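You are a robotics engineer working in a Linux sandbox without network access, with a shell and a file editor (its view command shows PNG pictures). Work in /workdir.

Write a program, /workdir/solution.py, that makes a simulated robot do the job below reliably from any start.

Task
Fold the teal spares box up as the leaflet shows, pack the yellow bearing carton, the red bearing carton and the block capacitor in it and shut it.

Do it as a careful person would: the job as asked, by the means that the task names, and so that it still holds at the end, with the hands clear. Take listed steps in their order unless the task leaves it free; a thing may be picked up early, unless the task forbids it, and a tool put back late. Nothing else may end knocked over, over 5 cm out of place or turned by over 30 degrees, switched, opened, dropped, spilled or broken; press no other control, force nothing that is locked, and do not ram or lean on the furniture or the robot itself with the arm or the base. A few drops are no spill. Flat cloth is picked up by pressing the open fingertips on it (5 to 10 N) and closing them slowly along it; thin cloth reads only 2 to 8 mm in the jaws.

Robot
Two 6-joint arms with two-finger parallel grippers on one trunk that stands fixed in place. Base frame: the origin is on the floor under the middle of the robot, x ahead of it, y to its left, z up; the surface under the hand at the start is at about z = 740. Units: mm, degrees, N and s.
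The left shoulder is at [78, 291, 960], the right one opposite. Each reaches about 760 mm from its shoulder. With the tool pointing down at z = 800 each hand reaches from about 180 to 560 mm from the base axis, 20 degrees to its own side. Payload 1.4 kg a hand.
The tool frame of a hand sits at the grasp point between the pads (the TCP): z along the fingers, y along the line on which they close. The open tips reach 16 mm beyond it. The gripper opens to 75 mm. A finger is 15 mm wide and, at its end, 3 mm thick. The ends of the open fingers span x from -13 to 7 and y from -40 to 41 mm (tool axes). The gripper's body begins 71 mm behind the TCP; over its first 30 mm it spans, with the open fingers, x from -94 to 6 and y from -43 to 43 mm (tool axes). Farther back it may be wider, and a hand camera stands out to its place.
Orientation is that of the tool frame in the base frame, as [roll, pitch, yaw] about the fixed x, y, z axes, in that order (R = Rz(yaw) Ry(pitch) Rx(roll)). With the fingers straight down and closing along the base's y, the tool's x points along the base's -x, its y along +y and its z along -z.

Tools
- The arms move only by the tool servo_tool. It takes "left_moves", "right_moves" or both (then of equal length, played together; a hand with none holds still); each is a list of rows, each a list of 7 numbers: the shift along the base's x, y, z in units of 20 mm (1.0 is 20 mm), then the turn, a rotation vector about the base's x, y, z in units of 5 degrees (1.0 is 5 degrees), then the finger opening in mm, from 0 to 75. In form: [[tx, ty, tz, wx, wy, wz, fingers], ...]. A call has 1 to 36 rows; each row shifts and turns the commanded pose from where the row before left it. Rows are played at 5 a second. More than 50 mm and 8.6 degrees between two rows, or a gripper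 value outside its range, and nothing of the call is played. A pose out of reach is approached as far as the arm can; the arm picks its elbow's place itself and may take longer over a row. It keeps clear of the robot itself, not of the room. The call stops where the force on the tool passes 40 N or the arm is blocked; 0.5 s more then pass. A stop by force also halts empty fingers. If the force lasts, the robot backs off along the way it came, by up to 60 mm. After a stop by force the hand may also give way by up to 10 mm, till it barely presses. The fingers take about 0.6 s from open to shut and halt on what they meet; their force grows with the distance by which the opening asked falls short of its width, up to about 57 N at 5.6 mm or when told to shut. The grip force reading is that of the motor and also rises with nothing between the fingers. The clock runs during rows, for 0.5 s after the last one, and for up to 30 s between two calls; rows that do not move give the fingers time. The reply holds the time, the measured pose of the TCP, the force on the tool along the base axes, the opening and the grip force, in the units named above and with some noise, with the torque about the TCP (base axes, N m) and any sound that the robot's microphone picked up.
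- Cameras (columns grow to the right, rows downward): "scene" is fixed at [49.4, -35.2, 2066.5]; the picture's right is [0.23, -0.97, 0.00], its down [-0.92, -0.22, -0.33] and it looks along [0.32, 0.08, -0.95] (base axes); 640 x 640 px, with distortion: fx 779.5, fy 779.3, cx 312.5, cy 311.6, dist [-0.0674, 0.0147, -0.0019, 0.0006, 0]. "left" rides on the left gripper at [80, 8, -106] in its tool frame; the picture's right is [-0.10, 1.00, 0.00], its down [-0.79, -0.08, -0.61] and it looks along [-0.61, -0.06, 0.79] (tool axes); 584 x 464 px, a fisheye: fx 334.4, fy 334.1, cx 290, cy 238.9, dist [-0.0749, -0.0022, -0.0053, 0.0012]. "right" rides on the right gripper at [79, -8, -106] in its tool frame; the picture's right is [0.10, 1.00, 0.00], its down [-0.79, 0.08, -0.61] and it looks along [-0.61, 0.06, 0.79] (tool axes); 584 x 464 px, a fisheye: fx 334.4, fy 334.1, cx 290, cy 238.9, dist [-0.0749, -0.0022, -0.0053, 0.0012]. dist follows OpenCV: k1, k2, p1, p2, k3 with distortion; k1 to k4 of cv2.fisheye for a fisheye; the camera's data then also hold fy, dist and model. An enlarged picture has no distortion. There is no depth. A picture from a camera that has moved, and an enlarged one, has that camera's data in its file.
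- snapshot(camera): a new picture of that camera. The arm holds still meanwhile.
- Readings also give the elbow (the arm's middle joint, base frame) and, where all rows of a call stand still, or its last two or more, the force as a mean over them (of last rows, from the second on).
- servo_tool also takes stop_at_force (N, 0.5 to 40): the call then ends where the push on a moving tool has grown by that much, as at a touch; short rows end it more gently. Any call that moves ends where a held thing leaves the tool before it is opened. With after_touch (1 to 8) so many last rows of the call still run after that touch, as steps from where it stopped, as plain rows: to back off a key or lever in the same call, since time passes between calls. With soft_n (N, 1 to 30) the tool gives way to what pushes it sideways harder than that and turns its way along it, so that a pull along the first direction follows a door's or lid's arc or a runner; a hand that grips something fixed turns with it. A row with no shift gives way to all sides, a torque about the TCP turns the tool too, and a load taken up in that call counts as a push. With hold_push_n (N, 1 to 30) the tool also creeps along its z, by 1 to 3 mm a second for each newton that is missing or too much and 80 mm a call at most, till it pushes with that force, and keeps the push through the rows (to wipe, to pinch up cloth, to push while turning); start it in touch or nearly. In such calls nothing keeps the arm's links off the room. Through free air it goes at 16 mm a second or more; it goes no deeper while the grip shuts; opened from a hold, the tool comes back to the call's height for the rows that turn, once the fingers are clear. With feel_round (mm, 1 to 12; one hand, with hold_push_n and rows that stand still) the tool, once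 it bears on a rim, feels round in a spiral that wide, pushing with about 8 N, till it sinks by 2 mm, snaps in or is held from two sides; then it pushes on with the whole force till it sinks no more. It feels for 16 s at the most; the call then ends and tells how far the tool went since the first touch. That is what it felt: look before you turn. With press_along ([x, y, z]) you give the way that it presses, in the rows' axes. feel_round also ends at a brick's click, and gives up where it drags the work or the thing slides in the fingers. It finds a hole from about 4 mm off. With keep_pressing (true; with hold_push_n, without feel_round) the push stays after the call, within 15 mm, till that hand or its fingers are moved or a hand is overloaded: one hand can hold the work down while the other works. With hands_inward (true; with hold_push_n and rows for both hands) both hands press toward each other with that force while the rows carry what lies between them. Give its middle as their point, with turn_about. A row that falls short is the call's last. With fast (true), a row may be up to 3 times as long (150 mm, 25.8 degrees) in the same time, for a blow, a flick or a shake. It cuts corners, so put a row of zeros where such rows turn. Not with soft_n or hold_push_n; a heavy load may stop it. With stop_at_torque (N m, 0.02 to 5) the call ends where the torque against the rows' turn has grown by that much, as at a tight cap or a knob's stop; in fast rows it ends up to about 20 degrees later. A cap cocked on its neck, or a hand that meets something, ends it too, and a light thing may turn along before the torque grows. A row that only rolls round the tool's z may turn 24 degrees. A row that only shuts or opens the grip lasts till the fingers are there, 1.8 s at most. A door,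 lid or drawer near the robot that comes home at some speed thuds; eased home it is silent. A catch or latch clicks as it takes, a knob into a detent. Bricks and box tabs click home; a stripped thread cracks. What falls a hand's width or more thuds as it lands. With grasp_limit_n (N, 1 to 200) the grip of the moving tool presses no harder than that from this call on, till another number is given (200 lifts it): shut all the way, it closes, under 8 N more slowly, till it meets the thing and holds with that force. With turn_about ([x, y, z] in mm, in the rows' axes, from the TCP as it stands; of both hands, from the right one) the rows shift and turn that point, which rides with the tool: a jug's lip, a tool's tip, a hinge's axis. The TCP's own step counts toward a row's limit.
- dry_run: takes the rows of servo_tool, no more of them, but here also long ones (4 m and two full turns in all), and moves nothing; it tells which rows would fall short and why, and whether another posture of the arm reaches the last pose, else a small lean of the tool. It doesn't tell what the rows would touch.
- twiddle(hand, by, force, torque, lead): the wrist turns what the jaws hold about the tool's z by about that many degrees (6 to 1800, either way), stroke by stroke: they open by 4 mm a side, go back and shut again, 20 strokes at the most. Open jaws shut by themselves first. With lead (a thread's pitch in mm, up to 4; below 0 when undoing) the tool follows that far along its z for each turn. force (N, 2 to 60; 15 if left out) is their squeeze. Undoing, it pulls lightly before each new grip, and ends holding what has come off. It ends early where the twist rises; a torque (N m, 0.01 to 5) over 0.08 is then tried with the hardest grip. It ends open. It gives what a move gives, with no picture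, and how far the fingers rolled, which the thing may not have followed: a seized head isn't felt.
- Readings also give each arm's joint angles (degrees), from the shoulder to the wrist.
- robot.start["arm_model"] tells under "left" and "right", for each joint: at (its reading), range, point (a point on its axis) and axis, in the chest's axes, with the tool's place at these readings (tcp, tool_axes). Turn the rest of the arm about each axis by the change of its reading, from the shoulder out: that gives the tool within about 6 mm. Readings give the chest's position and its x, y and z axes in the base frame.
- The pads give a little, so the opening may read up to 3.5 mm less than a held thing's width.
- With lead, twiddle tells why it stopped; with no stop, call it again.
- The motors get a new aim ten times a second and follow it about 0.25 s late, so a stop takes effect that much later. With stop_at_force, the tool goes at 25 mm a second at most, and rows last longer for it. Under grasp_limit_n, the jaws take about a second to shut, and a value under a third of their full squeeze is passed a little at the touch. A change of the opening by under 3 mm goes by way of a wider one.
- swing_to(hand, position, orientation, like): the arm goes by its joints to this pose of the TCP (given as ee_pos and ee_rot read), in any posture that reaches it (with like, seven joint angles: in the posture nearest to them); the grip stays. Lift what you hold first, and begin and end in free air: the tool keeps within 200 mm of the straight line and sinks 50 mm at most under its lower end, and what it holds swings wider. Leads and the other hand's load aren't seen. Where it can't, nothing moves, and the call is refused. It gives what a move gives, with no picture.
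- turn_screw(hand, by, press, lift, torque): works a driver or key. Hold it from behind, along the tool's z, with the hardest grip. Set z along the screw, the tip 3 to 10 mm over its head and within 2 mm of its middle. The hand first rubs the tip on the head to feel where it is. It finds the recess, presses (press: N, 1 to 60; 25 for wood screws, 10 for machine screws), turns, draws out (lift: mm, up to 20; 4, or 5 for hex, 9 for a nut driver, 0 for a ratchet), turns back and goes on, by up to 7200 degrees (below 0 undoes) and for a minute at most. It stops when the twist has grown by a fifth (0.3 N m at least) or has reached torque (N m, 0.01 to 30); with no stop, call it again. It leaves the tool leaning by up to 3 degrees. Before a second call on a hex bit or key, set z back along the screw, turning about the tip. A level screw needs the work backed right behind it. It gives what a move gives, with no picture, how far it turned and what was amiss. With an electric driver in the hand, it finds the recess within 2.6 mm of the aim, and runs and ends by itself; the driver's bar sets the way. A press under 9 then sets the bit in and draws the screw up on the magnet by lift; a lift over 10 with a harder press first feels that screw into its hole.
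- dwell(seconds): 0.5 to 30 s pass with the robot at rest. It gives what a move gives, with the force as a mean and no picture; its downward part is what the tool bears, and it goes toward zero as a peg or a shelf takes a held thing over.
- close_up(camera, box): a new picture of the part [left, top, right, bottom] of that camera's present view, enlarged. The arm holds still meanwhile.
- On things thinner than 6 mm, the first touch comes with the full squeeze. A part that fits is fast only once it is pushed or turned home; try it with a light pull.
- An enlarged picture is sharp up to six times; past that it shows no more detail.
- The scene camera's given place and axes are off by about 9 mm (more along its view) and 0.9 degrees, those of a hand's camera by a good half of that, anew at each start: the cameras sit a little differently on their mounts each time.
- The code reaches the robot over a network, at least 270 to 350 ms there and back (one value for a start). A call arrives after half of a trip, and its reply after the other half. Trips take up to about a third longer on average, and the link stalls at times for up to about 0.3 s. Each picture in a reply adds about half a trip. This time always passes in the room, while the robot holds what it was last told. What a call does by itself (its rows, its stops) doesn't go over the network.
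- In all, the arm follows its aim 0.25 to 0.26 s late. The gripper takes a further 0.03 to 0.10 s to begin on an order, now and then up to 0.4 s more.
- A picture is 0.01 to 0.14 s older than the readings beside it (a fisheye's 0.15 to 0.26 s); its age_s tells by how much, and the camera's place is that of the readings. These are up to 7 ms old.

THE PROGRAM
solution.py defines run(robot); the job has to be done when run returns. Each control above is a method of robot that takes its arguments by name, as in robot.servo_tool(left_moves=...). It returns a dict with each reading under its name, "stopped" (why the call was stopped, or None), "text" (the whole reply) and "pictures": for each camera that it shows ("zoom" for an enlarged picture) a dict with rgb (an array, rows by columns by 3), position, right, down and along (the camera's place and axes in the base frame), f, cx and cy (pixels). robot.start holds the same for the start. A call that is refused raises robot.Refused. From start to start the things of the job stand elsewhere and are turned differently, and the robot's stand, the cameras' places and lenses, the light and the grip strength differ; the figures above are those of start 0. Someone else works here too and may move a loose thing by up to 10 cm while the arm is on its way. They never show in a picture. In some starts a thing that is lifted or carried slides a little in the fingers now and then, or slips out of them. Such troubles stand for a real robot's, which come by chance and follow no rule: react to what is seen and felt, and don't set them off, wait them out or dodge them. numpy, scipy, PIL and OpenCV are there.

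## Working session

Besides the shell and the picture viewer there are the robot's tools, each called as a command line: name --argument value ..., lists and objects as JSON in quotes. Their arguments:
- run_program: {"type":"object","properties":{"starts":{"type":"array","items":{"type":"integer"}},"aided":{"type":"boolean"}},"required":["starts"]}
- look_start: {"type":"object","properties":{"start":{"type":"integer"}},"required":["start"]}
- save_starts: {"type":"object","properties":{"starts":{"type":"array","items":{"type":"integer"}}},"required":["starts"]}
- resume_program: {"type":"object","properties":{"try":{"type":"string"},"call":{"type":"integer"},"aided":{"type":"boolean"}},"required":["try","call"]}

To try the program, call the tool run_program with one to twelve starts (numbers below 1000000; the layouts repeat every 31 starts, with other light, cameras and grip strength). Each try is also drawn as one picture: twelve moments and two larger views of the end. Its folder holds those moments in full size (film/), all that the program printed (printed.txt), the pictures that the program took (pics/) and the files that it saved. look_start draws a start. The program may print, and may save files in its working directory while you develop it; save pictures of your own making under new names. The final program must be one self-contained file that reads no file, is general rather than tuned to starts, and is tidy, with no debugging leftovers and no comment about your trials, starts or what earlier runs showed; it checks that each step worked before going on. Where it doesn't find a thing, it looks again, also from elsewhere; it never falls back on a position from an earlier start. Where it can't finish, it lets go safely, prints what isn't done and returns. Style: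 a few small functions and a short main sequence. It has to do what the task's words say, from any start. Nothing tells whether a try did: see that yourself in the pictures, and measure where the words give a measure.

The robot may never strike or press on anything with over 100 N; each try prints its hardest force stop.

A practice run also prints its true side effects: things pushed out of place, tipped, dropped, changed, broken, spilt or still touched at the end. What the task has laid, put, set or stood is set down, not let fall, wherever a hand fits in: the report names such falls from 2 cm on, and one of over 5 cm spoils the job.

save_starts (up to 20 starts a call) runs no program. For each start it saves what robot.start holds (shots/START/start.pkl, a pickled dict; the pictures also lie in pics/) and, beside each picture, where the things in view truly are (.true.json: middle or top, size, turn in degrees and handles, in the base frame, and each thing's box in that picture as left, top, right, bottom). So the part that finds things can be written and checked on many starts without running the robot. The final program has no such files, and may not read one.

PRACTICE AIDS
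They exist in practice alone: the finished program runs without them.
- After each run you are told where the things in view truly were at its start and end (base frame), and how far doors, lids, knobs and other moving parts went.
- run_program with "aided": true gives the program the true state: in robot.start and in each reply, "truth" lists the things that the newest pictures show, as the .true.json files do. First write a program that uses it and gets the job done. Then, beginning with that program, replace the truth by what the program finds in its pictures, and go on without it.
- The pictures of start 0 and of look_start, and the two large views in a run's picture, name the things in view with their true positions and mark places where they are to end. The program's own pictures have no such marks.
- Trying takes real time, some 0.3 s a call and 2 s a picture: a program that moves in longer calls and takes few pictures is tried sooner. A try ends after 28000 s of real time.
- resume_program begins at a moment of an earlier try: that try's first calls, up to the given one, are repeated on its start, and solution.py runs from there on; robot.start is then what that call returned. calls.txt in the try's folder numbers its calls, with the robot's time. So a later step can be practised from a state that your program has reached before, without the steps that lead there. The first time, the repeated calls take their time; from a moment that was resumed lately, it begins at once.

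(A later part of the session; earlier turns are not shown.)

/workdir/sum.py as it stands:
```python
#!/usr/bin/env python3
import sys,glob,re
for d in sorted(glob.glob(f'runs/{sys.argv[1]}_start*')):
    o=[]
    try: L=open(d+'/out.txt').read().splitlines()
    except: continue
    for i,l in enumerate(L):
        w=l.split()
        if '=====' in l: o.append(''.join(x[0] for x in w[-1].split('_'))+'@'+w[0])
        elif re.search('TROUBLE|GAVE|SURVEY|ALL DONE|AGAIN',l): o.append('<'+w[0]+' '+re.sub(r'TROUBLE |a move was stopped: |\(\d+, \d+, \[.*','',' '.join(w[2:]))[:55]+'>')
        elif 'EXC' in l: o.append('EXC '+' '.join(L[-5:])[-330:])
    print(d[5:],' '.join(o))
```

```bash
cd /workdir; ./sum.py 041
```

```text
041_start124 b@9 rs@86 ls@128 lbe@149 rbe@162 lfe@175 rfe@188 fw@228 lw@266 <285 stopped in row 2 (right hand): the arm was blocked (han> <288 AGAIN> rw@319 f@340 y@352 r@366 bc@378 <440 AGAIN> l@486 <486 ALL DONE>
041_start125 b@9 rs@99 <133 AGAIN> ls@166 lbe@186 rbe@199 lfe@212 rfe@225 fw@266 lw@305 rw@334 f@355 y@367 r@379 bc@391 l@447 <447 ALL DONE>
041_start126 b@9 rs@99 ls@140 lbe@160 rbe@173 lfe@186 rfe@199 fw@240 lw@279 rw@309 f@330 y@342 r@354 bc@366 <428 AGAIN> <442 the box does not show as expected (1, 153.2, [439, 409,> <447 SURVEY (43, 125.8, [179, 193, 132])> <451 AGAIN> <463 the box does not show as expected (27, 11.4, [436, 385,> <468 SURVEY (50, 171.6, [218, 232, 175])> <472 AGAIN> <474 the box does not show as expected (33, 87.0, [259, 250,> <477 SURVEY (29, 91.8, [252, 255, 138, 68, 55])> <499 the box does not show as expected (9, 136.7, [483, 457,> <504 AGAIN> <504 GAVE UP lid the box does not show as expected>
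041_start127 b@9 rs@94 <128 AGAIN> ls@162 lbe@182 rbe@195 lfe@208 rfe@221 fw@262 lw@301 rw@331 f@352 <357 the yellow bearing carton was not gripped (147, 0.0, [0> <359 AGAIN> y@375 r@387 bc@399 l@454 <454 ALL DONE>
041_start128 b@8 rs@80 ls@121 lbe@141 rbe@154 lfe@167 rfe@180 fw@220 <243 stopped in row 11 (right hand): the arm was blocked (ha> <246 AGAIN> <276 a hand could not get where it should (135, 0.0, [3])> lw@279 <287 a hand could not get where it should (113, 0.0, [30, 30> <290 AGAIN> <305 stopped in row 2 (right hand): the force on the tool pa> <308 AGAIN> <316 stopped in row 2 (right hand): the force on the tool pa> <319 AGAIN> rw@352 f@378 y@390 r@404 bc@416 <476 AGAIN> <488 the box does not show as expected (14, 204.9, [664, 682> <493 SURVEY (47, 142.1, [174, 174, 128])> <495 AGAIN> <500 the box is not where it was (111, 4.7, [54, 54, 35, 47,> <505 AGAIN> <517 the box is not where it was (48, 16.7, [519, 544, 231])> <522 AGAIN> <522 GAVE UP lid the box is not where it was>
041_start129 b@8 <60 stopped in row 1 (right hand): the force on the tool pa> <63 AGAIN> rs@97 <132 AGAIN> ls@164 lbe@184 rbe@197 lfe@210 rfe@223 fw@264 lw@302 rw@333 f@354 y@366 r@378 bc@390 l@444 <444 ALL DONE>
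041_start130 b@9 rs@88 ls@128 lbe@148 rbe@161 lfe@174 rfe@187 fw@227 lw@266 rw@297 f@321 y@333 r@345 bc@357 <414 AGAIN> <426 the box does not show as expected (62, 95.7, [579, 590,> <431 SURVEY (45, 81.8, [223, 230, 157, 47, 38])> <435 AGAIN> <451 the lid could not be held ajar (157, 1.6, [16])> <456 AGAIN> <472 the box is not where it was (43, 14.5, [797, 798, 261, > <477 SURVEY (40, 47.9, [260, 255, 200])> <481 the box does not show as expected (23, 193.1, [154, 147> <483 AGAIN> <483 GAVE UP lid the box does not show as expected>
041_start131 b@8 rs@85 ls@127 lbe@147 rbe@160 lfe@173 rfe@186 fw@228 lw@267 rw@296 f@317 y@329 r@341 bc@353 <412 AGAIN> <443 the lid could not be held ajar (148, 2.8, [23])> <448 AGAIN> l@493 <493 ALL DONE>
041_start132 b@9 rs@89 ls@129 lbe@149 rbe@162 lfe@175 rfe@188 fw@228 lw@267 <274 stopped in row 1 (right hand): the force on the tool pa> <277 AGAIN> <285 stopped in row 1 (right hand): the force on the tool pa> <288 AGAIN> rw@319 f@340 y@360 r@372 bc@384 l@441 <441 ALL DONE>
041_start133 b@9 rs@71 ls@112 lbe@133 rbe@146 lfe@159 rfe@172 fw@213 <236 stopped in row 11 (right hand): the arm was blocked (ha> <239 AGAIN> lw@272 <297 a finger slipped off a panel (136, 0.0, [6])> <300 AGAIN> <317 a finger slipped off a panel (132, 0.0, [4])> <320 AGAIN> <338 a finger slipped off a panel (132, 0.0, [2])> <341 AGAIN> <362 stopped in row 2 (right hand): the arm was blocked; the> <365 AGAIN> <365 GAVE UP right_wing stopped in row 2 (right hand): the a>
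041_start134 b@8 rs@75 ls@117 lbe@137 rbe@150 lfe@163 rfe@176 fw@216 lw@255 rw@285 f@306 y@318 <320 the red bearing carton was not gripped (138, 0.5, [9])> <322 AGAIN> r@334 bc@346 l@401 <401 ALL DONE>
041_start135 b@9 rs@73 <106 AGAIN> ls@140 lbe@160 rbe@173 lfe@186 rfe@199 fw@240 lw@278 rw@310 f@331 <335 a hand could not get where it should (146, 0.0, [1])> <337 AGAIN> <340 a hand could not get where it should (146, 0.0, [1])> <342 AGAIN> <344 a hand could not get where it should (146, 0.0, [1])> <346 AGAIN> <348 a hand could not get where it should (146, 0.0, [1])> <350 AGAIN> <352 a hand could not get where it should (146, 0.0, [1])> <354 AGAIN> <354 GAVE UP yellow a hand could not get where it should> <358 a hand could not get where it should (146, 0.0, [1])>
```

```bash
cd /workdir; cat sh.py; ./sh.py 041_start126 366 430 | cut -c1-250
```

```text
#!/usr/bin/env python3
"""sh.py run_start from [to] [-l]: compact view of out.txt"""
import sys,re
L=open(f'runs/{sys.argv[1]}/out.txt').read().splitlines(); a=[x for x in sys.argv[2:] if x[0]!='-']
def at(k): 
    if k.isdigit(): return next((i for i,l in enumerate(L) if l.split()[:1] and l.split()[0].isdigit() and int(l.split()[0])>=int(k)),len(L))
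    return next((i for i,l in enumerate(L) if l.endswith('===== '+k)),len(L))
i=at(a[0]) if a else 0; j=at(a[1])+1 if len(a)>1 else len(L); prev={}; out=[]
for l in L[i:j]:
    if re.search(r'look [lr]  |film',l) and '-l' not in sys.argv: continue
    if l.startswith(' '):
        continue
    if 'sweep' in l and out: out[-1]+=' S'+'/'.join(l.split()[3:]); continue
    l=re.sub(r' \d+s +\.?','',l,count=1); l=l.replace('-0 ','0 ').replace('-0]','0]').replace(' w0','')
    if 'look' not in l:
        def same(m):
            k,v=m.group(1),m.group(2)
            if prev.get(k)==v: return ''
            prev[k]=v; return m.group(0)
        l=re.sub(r' (\w+)=(-?\d+)',same,l); l=re.sub(r' (box)(\(.*?\))',same,l)
        l=re.sub(r' ([lr])(\[[^]]*\] e\[[^]]*\])',same,l)
    out.append(re.sub(' +',' ',l)[:230])
print('\n'.join(out))
366spot block capacitor right 91.5 [365.9 53.0 0.0] [367 55 753 6 0]
366===== block_capacitor
367 r[280 2 70] e[-1 2 -2] w40 l[-67 2 78] e[1 2 0] w40 box(359,92,0,-81,t0) wt=85 iw=94 fw=89 lf=65 lfe=90 rfe=90 ls=90 rs=89 rlw=95 llw=97 
368look l 142 1.3 [25] [357.0 86.7 -81.8] off [-0.6 -0.2 -0.8 0.6 -0.6 -1.0] fw=87 wt=79 iw=100 flap=64 ls=88 lfe=90 lbe=89 lw=96 rs=89 rfe=90 rbe=89 rw=94
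369 l[-67 1 27] e[1 1 0] w40 
370 l[-67 2 27] e[1 2 1] w9 F[0 0 -4] box(361,90,1,-81,t0) iw=96 fw=90 ls=89 
371look r 225 0.7 [18] [357.5 82.6 -81.4] off [-1.1 -0.6 0.9 2.2 0.7 -1.6] fw=86 wt=77 iw=100 flap=64 ls=88 lfe=90 lbe=89 lw=96 rs=89 rfe=90 rbe=89 rw=94
372 r[259 2 18] e[-1 2 0] w40 l[-70 3 27] e[2 2 1] w9 F[0 0 -4] box(362,90,1,-81,t0) 
373 r[258 1 17] e[-3 1 -2] w2 w9 F[0 0 -4] box(362,89,0,-81,t0) lf=70 
374 r[208 0 134] e[-1 0 0] w2 F[0 0 2] w9 F[0 0 -4] box(361,90,1,-81,t1) lf=66 lid=12 
375 r[249 0 67] e[-1 0 0] w2 w9 F[0 0 -4] box(362,90,1,-81,t0) lf=69 lid=2 
376 r[253 1 111] e[-1 1 -1] w44 w8 F[0 0 -4] box(361,90,0,-81,t0) lf=65 
377 r[233 1 33] e[-1 1 -2] w70 w8 F[0 0 -4] 
378 r[198 1 62] e[-5 1 0] w70 F[-4 0 0] l[-69 2 27] e[3 1 0] w8 F[2 0 -4] box(362,90,0,-81,t0) lid=4  S10/11/1.0
379 r[181 1 95] e[-8 1 2] w70 F[-3 0 0] l[-69 2 27] e[3 2 1] w8 F[1 0 -4] box(362,90,1,-81,t0) lid=8  S21/23/0.9
380 r[161 0 125] e[-6 0 1] w70 F[-2 0 0] l[-70 2 27] e[2 2 1] w8 F[1 0 -4] box(361,90,1,-81,t0) lid=11  S33/35/0.8
381 r[136 0 149] e[-3 0 -1] w70 F[-1 0 1] l[-70 3 27] e[2 2 0] w8 F[1 0 -4]  S45/46/0.8
382 r[107 1 168] e[-2 1 1] w70 F[-1 0 1] w8 F[1 0 -4] lid=10  S56/57/0.8
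383 r[76 2 178] e[-1 2 -1] w70 F[-1 0 0] l[-71 3 27] e[2 2 0] w8 F[1 0 -4]  S67/67/0.8
384 r[44 1 183] e[-1 1 -1] w70 F[-1 0 0] w8 F[1 0 -4]  S77/77/0.8
385 r[31 1 183] e[-2 1 -1] w70 F[-1 0 0] w8 F[1 0 -4]  S81/81/0.8
386 r[8 -2 172] e[-2 -2 -3] w70 F[-1 0 -1] l[-70 3 27] e[2 2 0] w8 F[1 0 -4] lid=24 
387 l[-185 2 72] e[0 1 -1] w28 box(361,90,0,-81,t0) lid=23 wt=84 fw=89 iw=95 bw=88 rbe=90 
388 r[-40 0 101] e[-1 0 -4] w70 F[0 0 -2] lid=74 
389look r 165 2.4 [39] [357.8 82.8 -81.7] off [-1.0 -0.3 1.0 2.2 0.6 -1.6] fw=87 wt=77 iw=100 bw=90 lid=74 flap=64 ls=88 lfe=90 lbe=89 lw=97 rs=89 rfe=90 rbe=89 rw=95
390 r[18 -4 73] e[-2 -4 -6] F[0 0 -3] lid=79 bw=86 lbe=90 
391 r[52 -2 70] e[-8 -2 -2] w72 F[-1 0 -3] box(360,95,0,-82,t0) lid=75 bw=85 rbe=89 lbe=89 
392 r[49 -4 57] e[-1 -4 -4] w62 F[-1 0 -3] lid=74 
393 l[-90 2 94] e[1 2 0] 
394 w62 F[-1 0 -3] 
394steer [1.4 3.9 4.0]
395 r[51 -2 59] e[0 -6 -6] w62 F[-1 0 -3] bw=86 lid=71 
395steer [-0.9 2.3 1.9]
396 r[51 -2 60] e[0 -8 -7] w62 F[-1 0 -3] lid=70 
396steer [-0.7 2.1 1.1]
397look l 141 0.5 [12] [358.9 85.3 -82.3] off [-1.0 -0.4 -0.4 0.4 -0.4 -1.4] fw=86 wt=77 iw=100 bw=87 lid=72 flap=64 ls=88 lfe=90 lbe=89 lw=97 rs=89 rfe=90 rbe=89 rw=96
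398 r[54 -1 64] e[-1 -8 -9] w62 F[-1 0 -2] lid=68 
398steer [0.8 0.2 2.0]
399 r[55 -1 66] e[-1 -8 -9] w62 F[-1 0 -2] lid=65 
399steer [0.1 -0.2 -0.3]
400look l 116 0.7 [15 0] [359.6 85.7 -82.8] off [-1.1 -0.5 -0.5 0.3 -0.5 -1.4] fw=86 wt=77 iw=100 bw=87 lid=72 flap=64 ls=88 lfe=90 lbe=89 rs=89 rfe=90 rbe=89 rw=97
401 r[58 1 71] e[-1 -7 -8] w62 F[-2 0 -2] lid=61 bw=84 
401steer [0.4 -1.7 -1.1]
402 r[57 0 70] e[-2 -6 -7] w62 F[-2 0 -2] lid=62 
402steer [1.3 -1.2 -0.5]
403look l 120 0.8 [17] [359.9 85.9 -82.7] off [-1.1 -0.4 -0.4 0.2 -0.6 -1.3] fw=85 wt=77 iw=100 bw=83 lid=69 flap=64 ls=88 lfe=90 lbe=89 rs=89 rfe=90 rbe=89 rw=97
404 l[-70 3 99] e[-1 3 0] r[58 0 70] e[-2 -5 -8] w62 F[-2 0 -2] 
404steer [1.1 -3.0 -0.4] [1.0 -1.3 -0.2]
405 l[-67 -1 98] e[1 2 -1] r[59 0 71] e[-2 -4 -7] w62 F[-2 0 -2] bw=83 
405steer [-1.9 0.5 1.2] [-0.3 -1.3 -1.1]
406 l[-69 0 100] e[1 2 0] r[58 -1 72] e[-2 -4 -5] w62 F[-2 0 -2] 
406steer [-0.0 0.5 -0.7] [0.4 -0.6 -1.8]
407 l[-67 -1 94] e[0 1 -1] F[0 0 0] r[58 -1 71] e[-3 -3 -4] w62 F[-2 0 -2] bw=82 
407steer [0.4 1.0 1.2] [0.5 -0.2 -0.7]
408 l[-63 0 90] e[2 2 -2] F[2 0 -2] w62 F[-3 0 -2] lf=69 
408steer [-1.1 0.2 2.4] [1.0 -0.1 -0.9]
409 l[-65 -1 90] e[2 1 -4] F[2 0 -2] r[58 -1 71] e[-4 -3 -3] w62 F[-3 0 -2] 
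409steer [0.1 0.7 1.9] [0.8 -0.2 -0.7]
410 l[-65 0 92] e[1 1 -4] F[2 0 -2] r[58 -1 71] e[-5 -3 -2] w62 F[-3 0 -2] lf=68 lid=61 
410steer [1.1 0.2 0.1] [0.9 -0.3 -0.8]
411 l[-61 2 91] e[2 3 -3] F[3 0 -2] r[56 -1 72] e[-6 -3 -1] w62 F[-5 0 -2] box(361,97,0,-83,t0) lf=74 lid=60 bw=83 
411steer [0.0 -2.2 -1.7] [2.5 -0.5 -2.2]
412 l[-60 1 87] e[3 4 -5] F[3 0 -2] r[56 -1 72] e[-9 -2 1] w62 F[-5 0 -2] lf=77 bw=82 
412steer [-1.3 -1.0 2.6] [2.6 -0.6 -1.9]
413 l[-60 1 91] e[4 5 -4] F[3 0 -2] r[56 -1 72] e[-11 -2 3] w62 F[-5 0 -2] lf=75 lid=59 
413steer [-1.3 -0.9 -1.4] [2.3 -0.6 -2.2]
414 l[-53 0 89] e[8 5 -1] F[6 0 -2] r[53 -2 74] e[-17 -2 7] w62 F[-8 0 -2] box(359,101,0,-83,t0) lf=93 lid=55 bw=84 
414steer [-3.6 -0.4 -2.5] [6.0 0.3 -4.3]
415 l[-53 1 88] e[11 7 0] F[6 0 -2] r[53 -1 73] e[-21 -2 10] w62 F[-8 0 -2] box(359,102,0,-83,t0) lf=94 bw=83 
415steer [-2.8 -1.4 -1.6] [6.0 -0.1 -2.8]
416 l[-54 2 86] e[13 9 0] F[6 0 -2] r[54 -1 72] e[-25 -2 12] w62 F[-8 0 -2] box(359,102,0,-84,t0) lf=92 lid=58 bw=82 
416steer [-1.8 -1.7 0.2] [5.1 -0.3 -2.6]
417 l[-57 -1 76] e[15 8 3] F[6 0 -1] r[52 -1 71] e[-29 -2 16] w62 F[-8 0 -2] lf=90 lid=62 llw=96 
418 l[-61 -1 56] e[13 8 2] F[6 0 -1] r[47 0 68] e[-32 -1 16] w62 F[-7 0 -3] lf=98 lid=66 bw=85 
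418high 1.8
419 l[-67 -1 54] e[-3 -1 0] r[47 -1 70] e[-8 1 5] w62 F[-1 0 -3] box(360,102,0,-84,t0) lf=89 lid=70 bw=84 
420 l[-65 1 73] e[-21 1 -13] lf=85 lid=64 bw=83 
421 l[-56 2 60] e[-14 2 -9] r[48 0 72] e[-6 2 12] w62 F[-1 0 -2] box(362,102,0,-84,t0) lf=104 lid=66 bw=84 
422 l[-56 2 50] e[-13 2 -11] F[0 0 -2] r[45 0 70] e[-7 2 11] w62 F[0 0 -2] lf=108 lid=70 
423 l[-56 2 43] e[-13 2 -13] F[0 0 -2] r[44 1 69] e[-8 2 11] w62 F[0 0 -2] lf=110 lid=73 bw=85 
424 r[44 1 116] e[0 1 -1] w62 box(362,97,0,-86,t0) lid=59 lf=73 rlw=94 
425 l[-51 5 117] e[1 4 1] lf=66 lid=58 bw=76 
426 l[-204 -2 144] e[2 2 -1] w75 r[369 -76 144] e[0 1 -1] w75 lid=44 
428look l 171 1.2 [31 47 12] [360.8 87.1 -84.5] off [-1.1 -0.3 -0.4 0.2 0.1 -1.2] fw=85 wt=77 iw=100 bw=44 lid=17 flap=87 ls=88 lfe=90 lbe=89 rs=90 rfe=94 rbe=89 rw=97
428AGAIN
429 r[280 2 71] e[-2 2 -1] w40 l[-67 2 77] e[1 2 0] w40 
430look l 111 2.1 [56 56 57 50] [360.0 87.9 -85.7] off [-0.9 -0.3 -0.5 -0.0 0.1 -1.4] fw=87 wt=78 iw=100 bw=55 lid=7 flap=87 ls=89 lfe=90 lbe=87 rs=88 rfe=95 rbe=90 rw=75
```

```bash
cd /workdir; ./sh.py 041_start125 391 448 | cut -c1-250
```

```text
391spot block capacitor right 84.4 [366.0 58.9 6.0] [364 57 753 8 0]
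391===== block_capacitor
392 r[279 0 74] e[-2 0 2] w39 l[-65 2 76] e[3 2 -2] w40 box(359,88,0,-83,t0) wt=86 iw=93 fw=89 lfe=90 lf=68 rfe=90 ls=89 rs=90 rlw=94 llw=97 
393look l 139 1.2 [25] [359.4 89.7 -82.6] off [0.8 -0.1 -0.5 0.7 0.1 -0.6] fw=87 wt=79 iw=100 flap=67 ls=88 lfe=90 lbe=89 lw=96 rs=89 rfe=90 rbe=89 rw=93
394 l[-66 2 26] e[2 2 0] w40 
395 l[-65 4 26] e[3 4 0] w9 F[0 0 -4] box(361,84,1,-83,t0) iw=94 fw=90 wt=87 
396look r 228 0.2 [19 19 12] [366.6 81.0 -82.7] off [-0.3 -0.7 0.3 -0.1 1.1 0.4] fw=86 wt=78 iw=100 flap=67 ls=88 lfe=90 lbe=89 lw=96 rs=89 rfe=90 rbe=89 rw=93
397 r[260 2 20] e[-1 2 1] w39 l[-75 -2 27] e[3 5 0] w9 F[0 0 -4] 
398 r[258 3 20] e[-3 3 1] w2 l[-75 -1 27] e[2 5 0] w9 F[0 0 -4] lf=70 
399 r[207 1 135] e[-2 1 1] w2 F[0 0 2] l[-75 -2 27] e[3 4 0] w9 F[0 0 -4] box(361,84,1,-83,t1) lf=67 lid=12 
400 r[249 3 68] e[-2 3 1] w2 l[-74 -2 27] e[3 4 0] w9 F[0 0 -4] box(361,84,1,-83,t0) lf=70 lid=2 
401 r[253 3 113] e[-1 3 1] w44 l[-75 -1 27] e[3 5 0] w9 F[0 0 -4] lf=68 
402 r[230 2 37] e[-3 2 2] w70 w9 F[0 0 -4] 
403 r[200 0 65] e[-3 0 3] w70 F[-4 0 0] l[-73 -2 26] e[4 5 0] w9 F[2 0 -4] box(362,84,1,-83,t0) lid=4  S10/11/1.0
404 r[185 0 95] e[-3 0 2] w70 F[-3 0 0] l[-73 -1 26] e[4 5 0] w9 F[1 0 -4] box(362,84,0,-83,t0) lid=9  S21/22/0.9
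405 r[164 1 124] e[-4 1 3] w70 F[-2 0 0] l[-74 -1 26] e[4 5 0] w9 F[1 0 -4] box(362,84,1,-83,t0) lid=12  S32/34/0.9
406 r[138 1 149] e[-3 1 1] w70 F[-1 0 1] l[-74 -1 27] e[4 5 0] w9 F[1 0 -4]  S44/45/0.8
407 r[109 1 168] e[-3 1 2] w70 F[-1 0 1] w9 F[1 0 -4]  S55/56/0.8
408 r[76 2 179] e[-3 2 1] w70 F[-1 0 0] w9 F[1 0 -4] lid=11  S66/67/0.8
409 r[43 2 185] e[-2 2 1] w70 F[-1 0 0] w9 F[1 0 -4] lid=10  S77/78/0.8
410 r[7 0 172] e[-3 0 -3] w70 F[-1 0 -1] w9 F[1 0 -4] lid=23 
411 l[-189 -3 72] e[2 3 -1] w28 box(361,83,0,-83,t0) wt=86 fw=89 iw=93 bw=88 rbe=90 
412 r[-40 2 104] e[-1 2 -1] w70 F[0 0 -2] lid=71 
413look r 177 1.7 [30] [365.6 81.3 -82.9] off [-0.3 -0.4 0.6 -0.1 1.0 0.3] fw=86 wt=77 iw=100 bw=90 lid=71 flap=66 ls=88 lfe=90 lbe=89 lw=97 rs=89 rfe=90 rbe=89 rw=93
414 r[20 -1 73] e[0 -1 -6] F[0 0 -3] box(361,85,0,-84,t0) lid=72 bw=89 lbe=90 
415 r[54 1 72] e[-6 1 0] w72 F[-1 0 -3] box(359,95,0,-84,t0) lid=65 bw=88 
416 r[50 -1 59] e[-1 -1 -2] w62 F[-1 0 -3] bw=85 lid=66 
417 l[-88 4 93] e[3 4 0] bw=86 llw=96 
418 w62 F[-1 0 -3] 
418steer [0.7 1.3 2.2]
419 r[51 -3 60] e[0 -4 -4] w62 F[-1 0 -3] bw=85 
419steer [-0.2 2.6 1.8]
420 r[51 0 61] e[0 -4 -5] w62 F[-1 0 -3] 
420steer [-0.3 0.3 0.8]
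421look l 134 0.6 [57 48 26 85 66] [362.5 96.3 -83.7] off [0.9 -0.2 -0.6 0.8 0.1 -0.6] fw=87 wt=77 iw=100 bw=85 lid=66 flap=66 ls=88 lfe=90 lbe=89 lw=97 rs=90 rfe=90 rbe=89 rw=94
422 r[65 2 59] e[0 -4 -4] w62 F[-1 0 -3] lf=69 bw=86 
422steer [-0.3 -0.2 0.2]
423look l 132 0.8 [8] [362.5 96.2 -83.6] off [0.8 -0.2 -0.6 0.8 0.2 -0.7] fw=88 wt=77 iw=100 bw=85 lid=67 flap=66 ls=88 lfe=90 lbe=89 lw=97 rs=90 rfe=90 rbe=89 rw=94
424 l[-66 3 96] e[3 3 -1] w62 F[-1 0 -3] box(360,95,0,-84,t0) lf=73 
424steer [-2.5 -2.9 1.3] [-0.3 -0.1 0.1]
425 l[-69 -1 97] e[2 2 -2] w62 F[-1 0 -3] box(359,95,0,-84,t0) lf=70 
425steer [0.5 1.0 1.0] [-0.2 -0.2 0.1]
426 l[-67 -1 96] e[2 2 0] F[0 0 0] r[64 2 59] e[-1 -3 -4] w62 F[-1 0 -3] lf=71 bw=87 
426steer [0.3 0.5 -1.2] [0.6 -0.2 0.3]
427 l[-63 0 90] e[4 2 -3] F[1 0 -1] r[60 4 60] e[-5 -2 -3] w62 F[-3 0 -3] lf=80 bw=84 lid=70 
427steer [-1.5 0.5 1.9] [4.4 -1.7 -1.2]
428 l[-64 -1 90] e[4 1 -5] F[1 0 -1] r[63 3 60] e[-6 -1 -2] w62 F[-3 0 -3] lf=79 
428steer [0.1 1.1 1.6] [1.7 -0.9 -0.8]
429 l[-63 0 92] e[5 2 -4] F[1 0 -1] r[64 3 60] e[-6 -1 -1] w62 F[-3 0 -3] lf=78 lid=69 
429steer [-1.1 -0.4 -0.7] [0.3 -0.6 -0.9]
430 l[-59 2 91] e[6 3 -3] F[3 0 -2] r[62 1 60] e[-8 -2 0] w62 F[-4 0 -3] lf=86 lid=68 
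430steer [-2.3 -1.8 -1.8] [2.7 1.3 -1.6]
431 l[-59 2 88] e[8 5 -4] F[3 0 -2] r[61 1 61] e[-12 -3 2] w62 F[-4 0 -3] lf=88 lid=70 rbe=89 lbe=89 
431steer [-2.2 -1.7 1.1] [3.1 0.7 -2.1]
432 l[-60 0 90] e[10 5 -4] F[3 0 -2] r[63 1 60] e[-13 -4 2] w62 F[-4 0 -3] lf=87 lid=69 
432steer [-1.8 0.0 -0.4] [1.2 0.9 -0.7]
433 l[-52 0 90] e[14 5 0] F[6 0 -2] r[58 -1 62] e[-19 -7 6] w62 F[-7 0 -3] box(359,94,0,-85,t0) lf=100 lid=68 
433steer [-4.3 0.3 -3.3] [5.9 2.6 -3.3]
434 l[-55 1 86] e[16 5 -1] F[6 0 -2] r[60 1 61] e[-21 -8 8] w62 F[-7 0 -3] 
434steer [-1.7 -0.6 0.6] [4.2 1.3 -2.2]
435 l[-56 1 86] e[16 6 -1] F[6 0 -2] r[63 3 60] e[-23 -7 9] w62 F[-7 0 -3] lf=99 
435steer [-0.4 -0.5 0.0] [1.2 -1.3 -0.8]
436 l[-58 0 76] e[18 5 2] F[6 0 -1] r[60 5 58] e[-25 -5 10] w62 F[-7 0 -3] box(360,94,0,-84,t0) lid=72 bw=85 
437 l[-60 0 59] e[18 5 4] F[6 0 -1] r[56 7 56] e[-29 -3 11] w62 F[-7 0 -3] lf=100 lid=79 bw=86 
437high 4.9
438 l[-60 4 54] e[4 4 0] r[58 7 55] e[-6 5 3] w62 F[0 0 -3] box(360,92,0,-85,t0) lf=92 lid=82 
439 l[-39 3 84] e[4 3 -2] 
440 l[-38 3 70] e[4 3 0] r[58 6 50] e[-4 4 2] w62 F[0 0 -2] lf=91 bw=87 lid=86 
441 l[-39 2 58] e[4 2 -3] F[0 0 -2] r[60 4 47] e[-3 2 1] w62 F[0 0 -2] lf=88 lid=92 
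442 l[-40 3 53] e[3 3 -3] F[0 0 -2] r[60 4 46] e[-3 2 1] w62 F[0 0 -2] bw=88 lf=86 lid=94 lbe=90 
443 r[58 7 107] e[-2 3 2] w62 ls=90 
444 l[-36 5 115] e[4 2 -1] 
445 l[-193 -10 145] e[3 1 0] w75 r[380 -71 146] e[0 4 1] w75 
447look l 224 2.1 [10] [362.4 96.1 -83.6] off [0.9 -0.2 -0.5 0.8 0.1 -0.7] fw=88 wt=77 iw=100 bw=88 lid=91 flap=87 ls=91 lfe=90 lbe=87 lw=97 rs=90 rfe=90 rbe=87 rw=94
447===== lid
447ALL DONE
448 l[-191 -8 145] e[3 2 1] w75 r[378 -69 216] e[-2 3 1] w75 
```

```bash
cd /workdir; f(){ ./sh.py 041_start$1 $2 $3 | grep -v steer | sed -E 's/off \[[^]]*\] //; s/ (ls|lfe|lbe|lw|rs|rfe|rbe|rw|llw|rlw|wt|iw|fw)=[0-9]+//g; s/ w62 F\[[^]]*\]//' | cut -c1-170; echo; }; f 128 436 477; f 130 376 415
```

```text
436 r[31 0 183] e[-1 0 -2] w70 F[-1 0 0] l[-71 -1 26] e[1 -2 0] w8 F[1 0 -4] box(355,87,1,-79,t1) lf=45 lid=10  S81/81/0.8
437 r[7 -3 169] e[-3 -3 -6] w70 F[-1 0 -1] l[-71 -2 26] e[1 -2 0] w8 F[1 0 -4] box(355,87,1,-79,t0) lid=24 
438 l[-185 0 70] e[0 -4 -3] w28 box(355,87,0,-79,t0) bw=89 
439 r[-40 -2 101] e[-1 -2 -3] w70 F[0 0 -2] box(355,86,0,-79,t0) lf=3 lid=74 
440look r 166 1.9 [49 14] [361.1 81.7 -81.0] bw=90 lid=74 flap=3
441 r[20 -5 71] e[0 -5 -8] F[0 0 -3] box(355,86,0,-80,t0) lid=80 bw=86 lf=4 
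442 r[54 -3 68] e[-6 -3 -4] w72 F[-1 0 -3] box(354,90,0,-80,t0) lid=76 
443 r[50 -6 56] e[0 -6 -5] bw=85 lid=74 
444 l[-92 0 92] e[-2 0 -1] bw=86 
445 r[50 -6 57] e[-1 -6 -5] 
446 r[51 -4 58] e[0 -8 -7] lid=72 
447 r[51 -2 59] e[1 -10 -10] bw=87 lid=71 
448look l 178 0.1 [11] [361.9 84.3 -81.5] bw=87 lid=71 flap=3
449 r[54 -1 64] e[0 -10 -11] box(355,90,0,-80,t0) lid=67 bw=86 
450look l 156 5.3 [36 36 42] [362.8 84.4 -81.5] bw=86 lid=70 flap=4
451 l[-69 -2 120] e[-4 -2 -2] r[54 0 65] e[0 -9 -10] box(355,91,0,-80,t0) lf=-15 lid=66 
452 l[-67 0 122] e[-5 -2 -2] r[57 1 67] e[2 -7 -9] box(355,91,0,-81,t0) lf=-10 bw=84 
453 l[-66 0 122] e[-6 -2 -1] r[54 -1 67] e[1 -5 -7] lf=-11 bw=83 
454 l[-72 0 109] e[-8 -2 -3] F[0 0 -2] r[54 0 66] e[0 -4 -7] box(356,91,0,-81,t0) lid=67 bw=84 
455 l[-72 0 109] e[-9 -2 -4] F[0 0 -2] r[54 0 66] e[0 -3 -6] box(356,90,0,-81,t0) 
456 l[-69 2 95] e[-8 0 -7] F[2 0 -3] r[55 -2 65] e[0 -5 -6] box(356,85,0,-83,t0) lf=6 lid=69 
457 l[-68 2 98] e[-8 2 -8] F[2 0 -3] 
458 l[-67 0 100] e[-6 2 -6] F[2 0 -3] r[55 -2 66] e[0 -6 -6] lf=-2 
459 l[-68 0 92] e[-13 2 -4] F[5 0 -3] r[56 -2 65] e[1 -6 -6] box(356,83,0,-83,t0) lf=8 
460 l[-70 -1 84] e[-19 1 -9] F[5 0 -3] r[57 -2 65] e[3 -7 -7] lf=20 
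461 l[-69 -1 86] e[-22 0 -11] F[5 0 -3] r[57 -2 65] e[4 -7 -7] box(356,82,0,-83,t0) lf=18 
462 l[-68 0 84] e[-30 -1 -13] F[6 0 -2] r[58 -2 67] e[7 -8 -5] w61 F[-8 0 -2] box(357,82,0,-83,t0) lf=26 lid=68 
463 l[-67 1 86] e[-34 -1 -13] F[6 0 -2] r[58 -2 68] e[10 -8 -3] lf=27 lid=67 
464 l[-67 1 85] e[-38 -2 -14] F[6 0 -2] r[58 -1 68] e[13 -8 0] w61 F[-8 0 -2] box(358,82,0,-84,t0) lf=28 
465 l[-66 2 65] e[-38 0 -22] F[6 0 -1] r[57 -1 70] e[16 -7 6] w61 F[-7 0 -3] lf=55 lid=66 bw=85 
466 l[-48 2 59] e[-18 0 -10] F[6 0 -1] r[37 4 77] e[-2 -2 17] w61 F[-7 0 -3] box(358,106,0,-84,t0) lf=124 lid=61 bw=86 
466high 4.5
467 l[-71 1 48] e[-7 1 -7] r[40 5 69] e[-13 6 9] box(357,104,0,-83,t0) lf=96 lid=71 bw=84 
468 l[-62 -1 69] e[-19 -1 -17] lf=98 lid=63 bw=83 
469 l[-56 -1 58] e[-14 -1 -12] r[41 3 72] e[-10 5 16] lf=113 lid=66 
470 l[-57 -1 47] e[-14 -1 -14] F[0 0 -2] r[39 4 68] e[-12 5 14] box(358,104,0,-83,t0) lf=116 lid=72 bw=85 
471 l[-59 0 43] e[-16 0 -14] F[0 0 -2] r[39 4 67] e[-12 6 15] lf=114 lid=74 
472 r[41 2 110] e[2 -2 -2] w62 box(358,97,0,-83,t0) lid=59 lf=74 bw=78 
473 l[-57 -5 111] e[-4 -3 -5] lf=26 
474 l[-210 -5 143] e[-2 -3 -2] w75 r[364 -89 144] e[-1 -2 -1] w75 lf=51 lid=44 
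476look l 127 2.5 [34 66 12] [364.5 85.3 -82.8] bw=68 lid=13 flap=86
476AGAIN
477 r[278 -1 69] e[-3 -1 -3] w40 l[-70 -3 75] e[-2 -3 -2] w40 

376 r[55 1 182] e[1 1 -1] w70 F[-1 0 0] l[-76 -2 27] e[2 4 0] w8 F[1 0 -4] box(369,85,1,-81,t0) lf=47 lid=11  S74/74/0.8
377 r[33 1 183] e[0 1 -1] w70 F[-1 0 0] l[-76 -3 27] e[3 4 0] w8 F[1 0 -4] lid=10  S81/81/0.8
378 r[10 -1 169] e[0 -1 -5] w70 F[-1 0 -1] l[-75 -3 27] e[3 4 0] w8 F[1 0 -4] box(369,85,0,-81,t0) lid=22 
379 l[-190 -4 71] e[2 2 -1] w28 bw=88 
380 r[-40 -1 101] e[-2 -1 -3] w70 F[0 0 -2] box(370,81,0,-81,t0) lid=75 
381look r 174 2.4 [57 0] [366.9 73.0 -83.1] bw=89 lid=75
382 r[23 -3 71] e[3 -3 -8] F[0 0 -3] box(369,82,0,-82,t0) lid=78 bw=86 
383 r[56 -1 69] e[-4 -1 -3] w72 F[-1 0 -3] box(368,87,0,-82,t0) lid=72 
384 r[53 -3 57] e[2 -3 -5] w63 F[-1 0 -3] bw=85 lid=70 
385 l[-88 4 92] e[3 4 -1] 
386 w63 F[-1 0 -3] 
387 r[53 -3 58] e[4 -7 -8] w63 F[-1 0 -3] bw=86 lid=68 
388 r[50 0 60] e[4 -7 -9] w63 F[-1 0 -3] lid=66 
389look l 151 1.8 [35 85 66] [361.9 78.1 -83.0] bw=86 lid=67
390 l[-65 4 120] e[0 4 -2] r[55 3 60] e[3 -8 -9] w63 F[-1 0 -3] box(369,88,0,-82,t0) lf=-29 
391 l[-65 1 124] e[-1 6 -1] r[55 3 61] e[2 -9 -9] lf=-25 lid=65 
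392 l[-72 0 110] e[-2 4 -4] F[0 0 -2] r[57 4 61] e[4 -8 -9] lf=-9 bw=84 lid=68 
393 l[-71 -1 111] e[-3 3 -5] F[0 0 -2] r[56 4 61] e[4 -9 -9] lf=-8 
394 l[-69 2 99] e[-2 6 -4] F[1 0 -3] r[54 5 62] e[2 -8 -8] box(370,85,0,-83,t0) 
395 l[-69 0 96] e[-1 6 -7] F[1 0 -3] r[54 6 63] e[0 -6 -6] 
396 l[-69 -2 97] e[-1 4 -9] F[1 0 -3] r[54 6 63] e[-2 -4 -5] 
397 l[-54 3 99] e[6 8 0] F[5 0 -3] r[53 5 64] e[-5 -2 -3] w63 F[-6 0 -3] box(371,83,0,-85,t0) lf=-30 
398 l[-57 2 92] e[8 9 -2] F[5 0 -3] r[53 5 63] e[-8 -2 0] w63 F[-6 0 -3] lf=-22 lid=67 
399 l[-58 -1 90] e[10 9 -1] F[5 0 -3] r[53 5 64] e[-11 -2 2] w63 F[-6 0 -3] box(370,83,0,-85,t0) lf=-17 
400 l[-52 -1 91] e[15 7 3] F[6 0 -2] r[54 4 64] e[-13 -2 5] w63 F[-7 0 -3] lf=-21 lid=66 
401 l[-54 -1 86] e[17 6 2] F[6 0 -2] r[54 4 64] e[-15 -2 7] w63 F[-7 0 -3] lf=-18 lid=65 
402 l[-56 -1 85] e[17 5 1] F[6 0 -2] r[54 5 64] e[-17 -1 9] w63 F[-7 0 -3] box(370,84,0,-85,t0) lf=-14 lid=64 bw=85 
403 l[-60 -2 76] e[17 3 4] F[6 0 -1] r[51 4 61] e[-21 -1 12] lf=-25 lid=68 bw=86 
404 l[-62 -1 59] e[16 3 6] F[6 0 -1] r[49 5 56] e[-23 -1 11] w63 F[-7 0 -3] lf=-43 lid=77 bw=87 
404high 5.0
405 l[-65 1 56] e[0 1 1] r[50 5 57] e[-5 1 2] w63 F[-1 0 -3] box(372,83,0,-86,t0) lf=-44 lid=79 bw=86 
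406 l[-49 1 86] e[-6 1 0] box(373,74,0,-85,t0) lf=-66 lid=83 
407 l[-48 2 69] e[-7 2 -1] r[58 4 49] e[4 0 -1] w63 F[0 0 -2] box(373,72,0,-85,t0) lf=-72 lid=87 bw=87 
408 l[-48 2 56] e[-6 2 -5] F[0 0 -2] r[59 4 46] e[6 0 -3] w63 F[0 0 -2] box(373,70,0,-85,t0) lf=-76 lid=92 
409 l[-48 2 56] e[-5 2 0] F[0 0 -2] r[59 4 47] e[6 0 -1] w63 F[0 0 -2] 
410 r[62 5 105] e[2 1 -2] w62 
411 l[-46 5 116] e[2 3 0] box(374,66,0,-85,t0) lid=60 lf=-36 bw=80 
412 l[-212 -3 144] e[2 3 -1] w75 r[363 -75 143] e[1 2 -2] w75 box(373,68,0,-86,t0) lid=54 lf=-31 bw=50 
414look l 152 2.3 [57 53 31 66 12] [367.2 62.1 -86.1] bw=77 lid=11 flap=87
414AGAIN
415 r[282 1 71] e[1 1 -2] w40 l[-66 3 76] e[2 3 -2] w40 
```

```bash
cd /workdir; f(){ ./sh.py 041_start$1 $2 $3 | grep -v steer | sed -E 's/off \[[^]]*\] //; s/ (ls|lfe|lbe|lw|rs|rfe|rbe|rw|llw|rlw|wt|iw|fw)=[0-9]+//g; s/ w62 F\[[^]]*\]//' | cut -c1-170; echo; }; f 124 398 487; 
```

```text
398 r[6 -4 170] e[-4 -4 -5] w70 F[-1 0 -1] l[-70 1 26] e[1 1 -1] w8 F[1 0 -4] box(367,82,1,-82,t0) lf=65 lid=23 
399 l[-185 2 73] e[0 0 0] w28 box(367,82,0,-82,t0) bw=89 
400 r[-39 0 101] e[0 0 -3] w69 F[0 0 -2] lid=72 
401look r 179 3.2 [52 52 60] [360.9 83.6 -81.4] bw=90 lid=71 flap=65
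402 r[20 -4 71] e[0 -4 -7] F[0 0 -3] box(367,84,0,-83,t0) lid=75 bw=90 
403 r[53 -3 70] e[-7 -3 -3] w72 F[-1 0 -3] box(365,91,0,-84,t0) lid=70 bw=88 
404 r[50 -5 58] e[-1 -5 -3] w61 F[-1 0 -3] bw=85 
405 l[-90 2 93] e[0 2 0] bw=86 
406 w61 F[-1 0 -3] 
407 r[51 -4 59] e[0 -8 -6] w61 F[-1 0 -3] lid=68 
408 r[51 -1 60] e[1 -9 -7] w61 F[-1 0 -3] bw=87 lid=67 
409look l 140 1.1 [45 35 22] [361.6 94.1 -83.3] bw=88 lid=70 flap=66
410 r[61 -1 63] e[-1 -10 -9] w61 F[-1 0 -2] box(366,91,0,-84,t0) lid=64 
411 r[63 0 65] e[0 -9 -9] w61 F[-1 0 -2] box(366,92,0,-84,t0) lid=62 
412look l 113 1.1 [21 0] [363.8 93.7 -83.3] bw=88 lid=69 flap=66
413 r[63 -1 67] e[-1 -8 -8] w61 F[-2 0 -2] box(366,92,0,-83,t0) bw=86 lid=60 
414look l 120 1.3 [15] [364.0 93.7 -83.3] bw=86 lid=66 flap=66
415 l[-70 1 97] e[-1 1 -1] r[64 -1 67] e[-1 -8 -8] w61 F[-2 0 -2] box(366,92,0,-84,t0) 
416 l[-68 -1 98] e[-1 0 -2] r[64 -1 68] e[0 -7 -7] w61 F[-2 0 -2] box(366,92,0,-83,t0) lf=66 
417 l[-66 1 96] e[-1 2 0] F[0 0 0] r[63 -2 69] e[-1 -7 -7] w61 F[-2 0 -2] box(366,92,0,-84,t0) lf=67 bw=85 
418 l[-67 -1 93] e[-1 1 -3] F[0 0 0] r[63 -2 68] e[-1 -6 -5] w61 F[-2 0 -2] lf=66 
419 l[-67 -2 93] e[-1 -1 -4] F[0 0 0] r[64 -1 68] e[-1 -5 -5] w61 F[-2 0 -2] 
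420 l[-63 3 93] e[1 3 -3] F[2 0 -1] r[61 -1 69] e[-3 -3 -2] w61 F[-3 0 -2] box(368,95,0,-85,t0) lf=73 lid=59 bw=84 
421 l[-64 1 90] e[1 4 -4] F[2 0 -1] r[61 -1 68] e[-5 -2 -1] w61 F[-3 0 -2] box(367,95,0,-85,t0) lf=71 lid=60 
422 l[-64 0 92] e[2 3 -3] F[2 0 -1] r[62 -1 69] e[-6 0 1] w61 F[-3 0 -2] lf=69 bw=83 
423 l[-60 0 90] e[3 3 -3] F[3 0 -2] r[62 -2 69] e[-8 0 3] lf=75 lid=59 
424 l[-60 0 89] e[4 3 -3] F[3 0 -2] r[62 -2 69] e[-10 0 4] w61 F[-5 0 -2] lf=76 lid=60 
425 l[-61 0 89] e[4 2 -4] F[3 0 -2] r[62 -2 68] e[-11 0 5] w61 F[-5 0 -2] 
426 l[-51 -1 88] e[10 1 -2] F[6 0 -2] r[58 -4 71] e[-17 -1 9] w61 F[-7 0 -2] box(365,101,0,-87,t0) lf=97 lid=56 
427 l[-52 0 88] e[12 1 0] F[6 0 -2] r[57 -4 70] e[-22 -4 12] w61 F[-7 0 -2] lf=96 bw=82 
428 l[-56 1 86] e[12 2 -1] F[6 0 -2] r[58 -3 69] e[-26 -5 13] w61 F[-7 0 -2] lf=91 lid=59 
429 l[-57 1 76] e[14 3 2] F[6 0 -1] r[57 -4 68] e[-29 -6 17] lf=92 lid=61 
430 l[-59 1 56] e[14 2 1] F[6 0 -1] r[52 -3 67] e[-33 -5 18] w61 F[-7 0 -3] lf=100 lid=65 bw=86 
430high 2.1
431 l[-66 1 52] e[-2 1 -3] r[53 -4 67] e[-8 -1 6] lf=90 lid=69 bw=84 
432 l[-63 2 71] e[-19 2 -15] box(366,101,0,-87,t0) lf=88 lid=63 bw=83 
433 l[-54 2 61] e[-12 2 -9] r[54 -3 71] e[-5 0 13] lf=106 lid=64 bw=84 
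434 l[-54 2 48] e[-11 2 -13] F[0 0 -2] r[51 -3 68] e[-8 0 13] lf=111 lid=68 bw=86 
435 l[-55 2 42] e[-12 2 -15] F[0 0 -2] r[50 -2 67] e[-8 1 12] lf=112 lid=71 
436 r[50 -2 115] e[-1 0 1] w62 box(366,99,0,-88,t0) lid=59 lf=80 
437 l[-50 3 115] e[0 1 -1] lf=60 lid=58 bw=74 
438 l[-199 -10 144] e[0 0 -1] w75 r[378 -78 144] e[0 0 -1] w75 
440look l 145 1.0 [45 44 30 66 12] [364.9 105.7 -87.0] bw=54 lid=7 flap=87
440AGAIN
441 r[281 0 72] e[-1 0 0] w40 l[-67 1 76] e[1 1 -1] w40 bw=50 
442look l 108 2.5 [50 68] [362.8 102.3 -87.6] bw=50 lid=14 flap=87
443 l[-67 2 27] e[1 2 0] w40 
444 l[-67 2 26] e[1 2 0] w9 F[0 0 -4] box(367,97,1,-88,t0) bw=49 lid=42 
445look r 82 3.0 [19 19 23] [360.6 100.8 -88.0] bw=49 lid=15 flap=87
446 r[152 0 138] e[-1 0 0] w70 l[-68 3 26] e[2 2 0] w9 F[0 0 -4] 
447 r[121 3 164] e[-8 3 7] w70 F[-1 0 1] l[-68 3 26] e[2 1 0] w9 F[1 0 -4] box(367,97,0,-88,t0)  S10/13/1.0
448 r[84 1 180] e[-7 1 6] w70 F[-1 0 1] w9 F[1 0 -4] lid=43  S23/26/0.9
449 r[46 0 187] e[-5 0 3] w70 F[-1 0 0] w9 F[1 0 -4] lid=45  S36/38/0.8
450 r[28 0 187] e[-5 0 3] w70 F[-1 0 0] w9 F[1 0 -4] lid=47  S42/42/0.8
451 r[8 -2 173] e[-2 -2 -2] w70 F[-1 0 -1] l[-68 4 26] e[2 2 0] w9 F[0 0 -4] lid=52 
452 l[-183 0 72] e[0 -1 -1] w28 
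453 r[-39 0 104] e[-1 0 -1] w70 F[0 0 -1] box(367,96,0,-88,t0) lid=77 
454look r 107 5.4 [97 98 106 86] [361.4 99.7 -87.7] bw=92 lid=68 flap=84
455 r[19 -3 76] e[-2 -3 -3] F[0 0 -2] box(367,97,0,-88,t0) lid=76 bw=86 
456 r[54 -3 71] e[-6 -3 -2] w72 F[-1 0 -3] box(367,101,0,-89,t0) lid=72 
457 r[51 -5 58] e[0 -5 -4] bw=85 lid=74 
458 l[-89 3 92] e[1 3 -1] lid=73 
459 
460 r[52 -3 60] e[2 -7 -5] bw=86 lid=70 
461 r[50 -1 60] e[1 -8 -6] bw=88 
462look l 163 0.9 [12] [361.1 101.6 -88.0] bw=90 lid=67 flap=84
463 r[52 -1 62] e[0 -8 -7] bw=87 lid=69 
464 r[54 1 64] e[0 -8 -7] lid=66 bw=86 
465look l 158 1.0 [10] [361.0 102.3 -88.4] bw=89 lid=67 flap=84
466 l[-65 3 91] e[-1 3 -1] r[55 2 65] e[0 -7 -7] lf=74 lid=67 bw=85 
467 l[-64 1 91] e[0 4 -2] r[55 2 65] e[1 -7 -6] lf=75 lid=68 bw=84 
468 l[-63 1 90] e[-1 4 -2] lf=77 
469 l[-62 1 88] e[0 3 -2] lf=80 
470 l[-62 0 91] e[0 3 -1] r[55 1 64] e[1 -7 -6] lf=77 
471 l[-61 0 90] e[0 3 -2] F[1 0 -1] r[54 0 65] e[0 -7 -5] lf=80 
472 l[-47 1 89] e[9 4 0] F[6 0 -2] r[47 0 69] e[-6 -8 -1] box(367,104,0,-89,t0) lf=115 lid=65 bw=85 
473 l[-50 0 86] e[10 4 0] F[6 0 -2] r[48 0 68] e[-10 -8 2] lf=116 lid=64 bw=86 
474 l[-52 -1 85] e[11 4 0] F[6 0 -2] r[46 1 68] e[-16 -8 5] box(367,105,0,-89,t0) lf=114 lid=61 bw=87 
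475 l[-58 -1 74] e[13 3 1] F[6 0 -1] r[44 1 65] e[-20 -8 9] lf=110 lid=66 bw=88 
476 l[-59 -1 58] e[13 2 3] F[6 0 -1] r[41 2 62] e[-23 -8 9] lf=113 lid=71 bw=90 
476high 3.5
477 l[-64 1 53] e[0 1 -2] r[46 2 60] e[-6 1 2] box(367,102,0,-89,t0) lf=92 lid=80 bw=86 
478 l[-42 4 86] e[1 4 0] 
479 l[-42 2 71] e[0 2 1] r[49 0 53] e[-2 -1 -1] bw=87 lid=85 
480 l[-42 1 58] e[0 1 -3] F[0 0 -2] r[51 -1 49] e[0 -2 -3] lf=89 lid=90 
481 l[-43 2 52] e[0 2 -4] F[0 0 -2] r[52 -1 48] e[1 -2 -3] lf=87 lid=93 
482 r[52 0 111] e[0 0 0] w62 lf=86 
483 l[-43 3 116] e[0 1 -1] 
484 l[-188 -25 145] e[1 0 0] w75 r[392 -42 145] e[1 0 0] w75 
486look l 224 2.8 [25] [362.1 102.1 -88.8] bw=93 lid=87 flap=87
486===== lid
486ALL DONE
487 l[-188 -28 145] e[0 0 0] w75 r[393 -39 216] e[1 1 1] w75 
```

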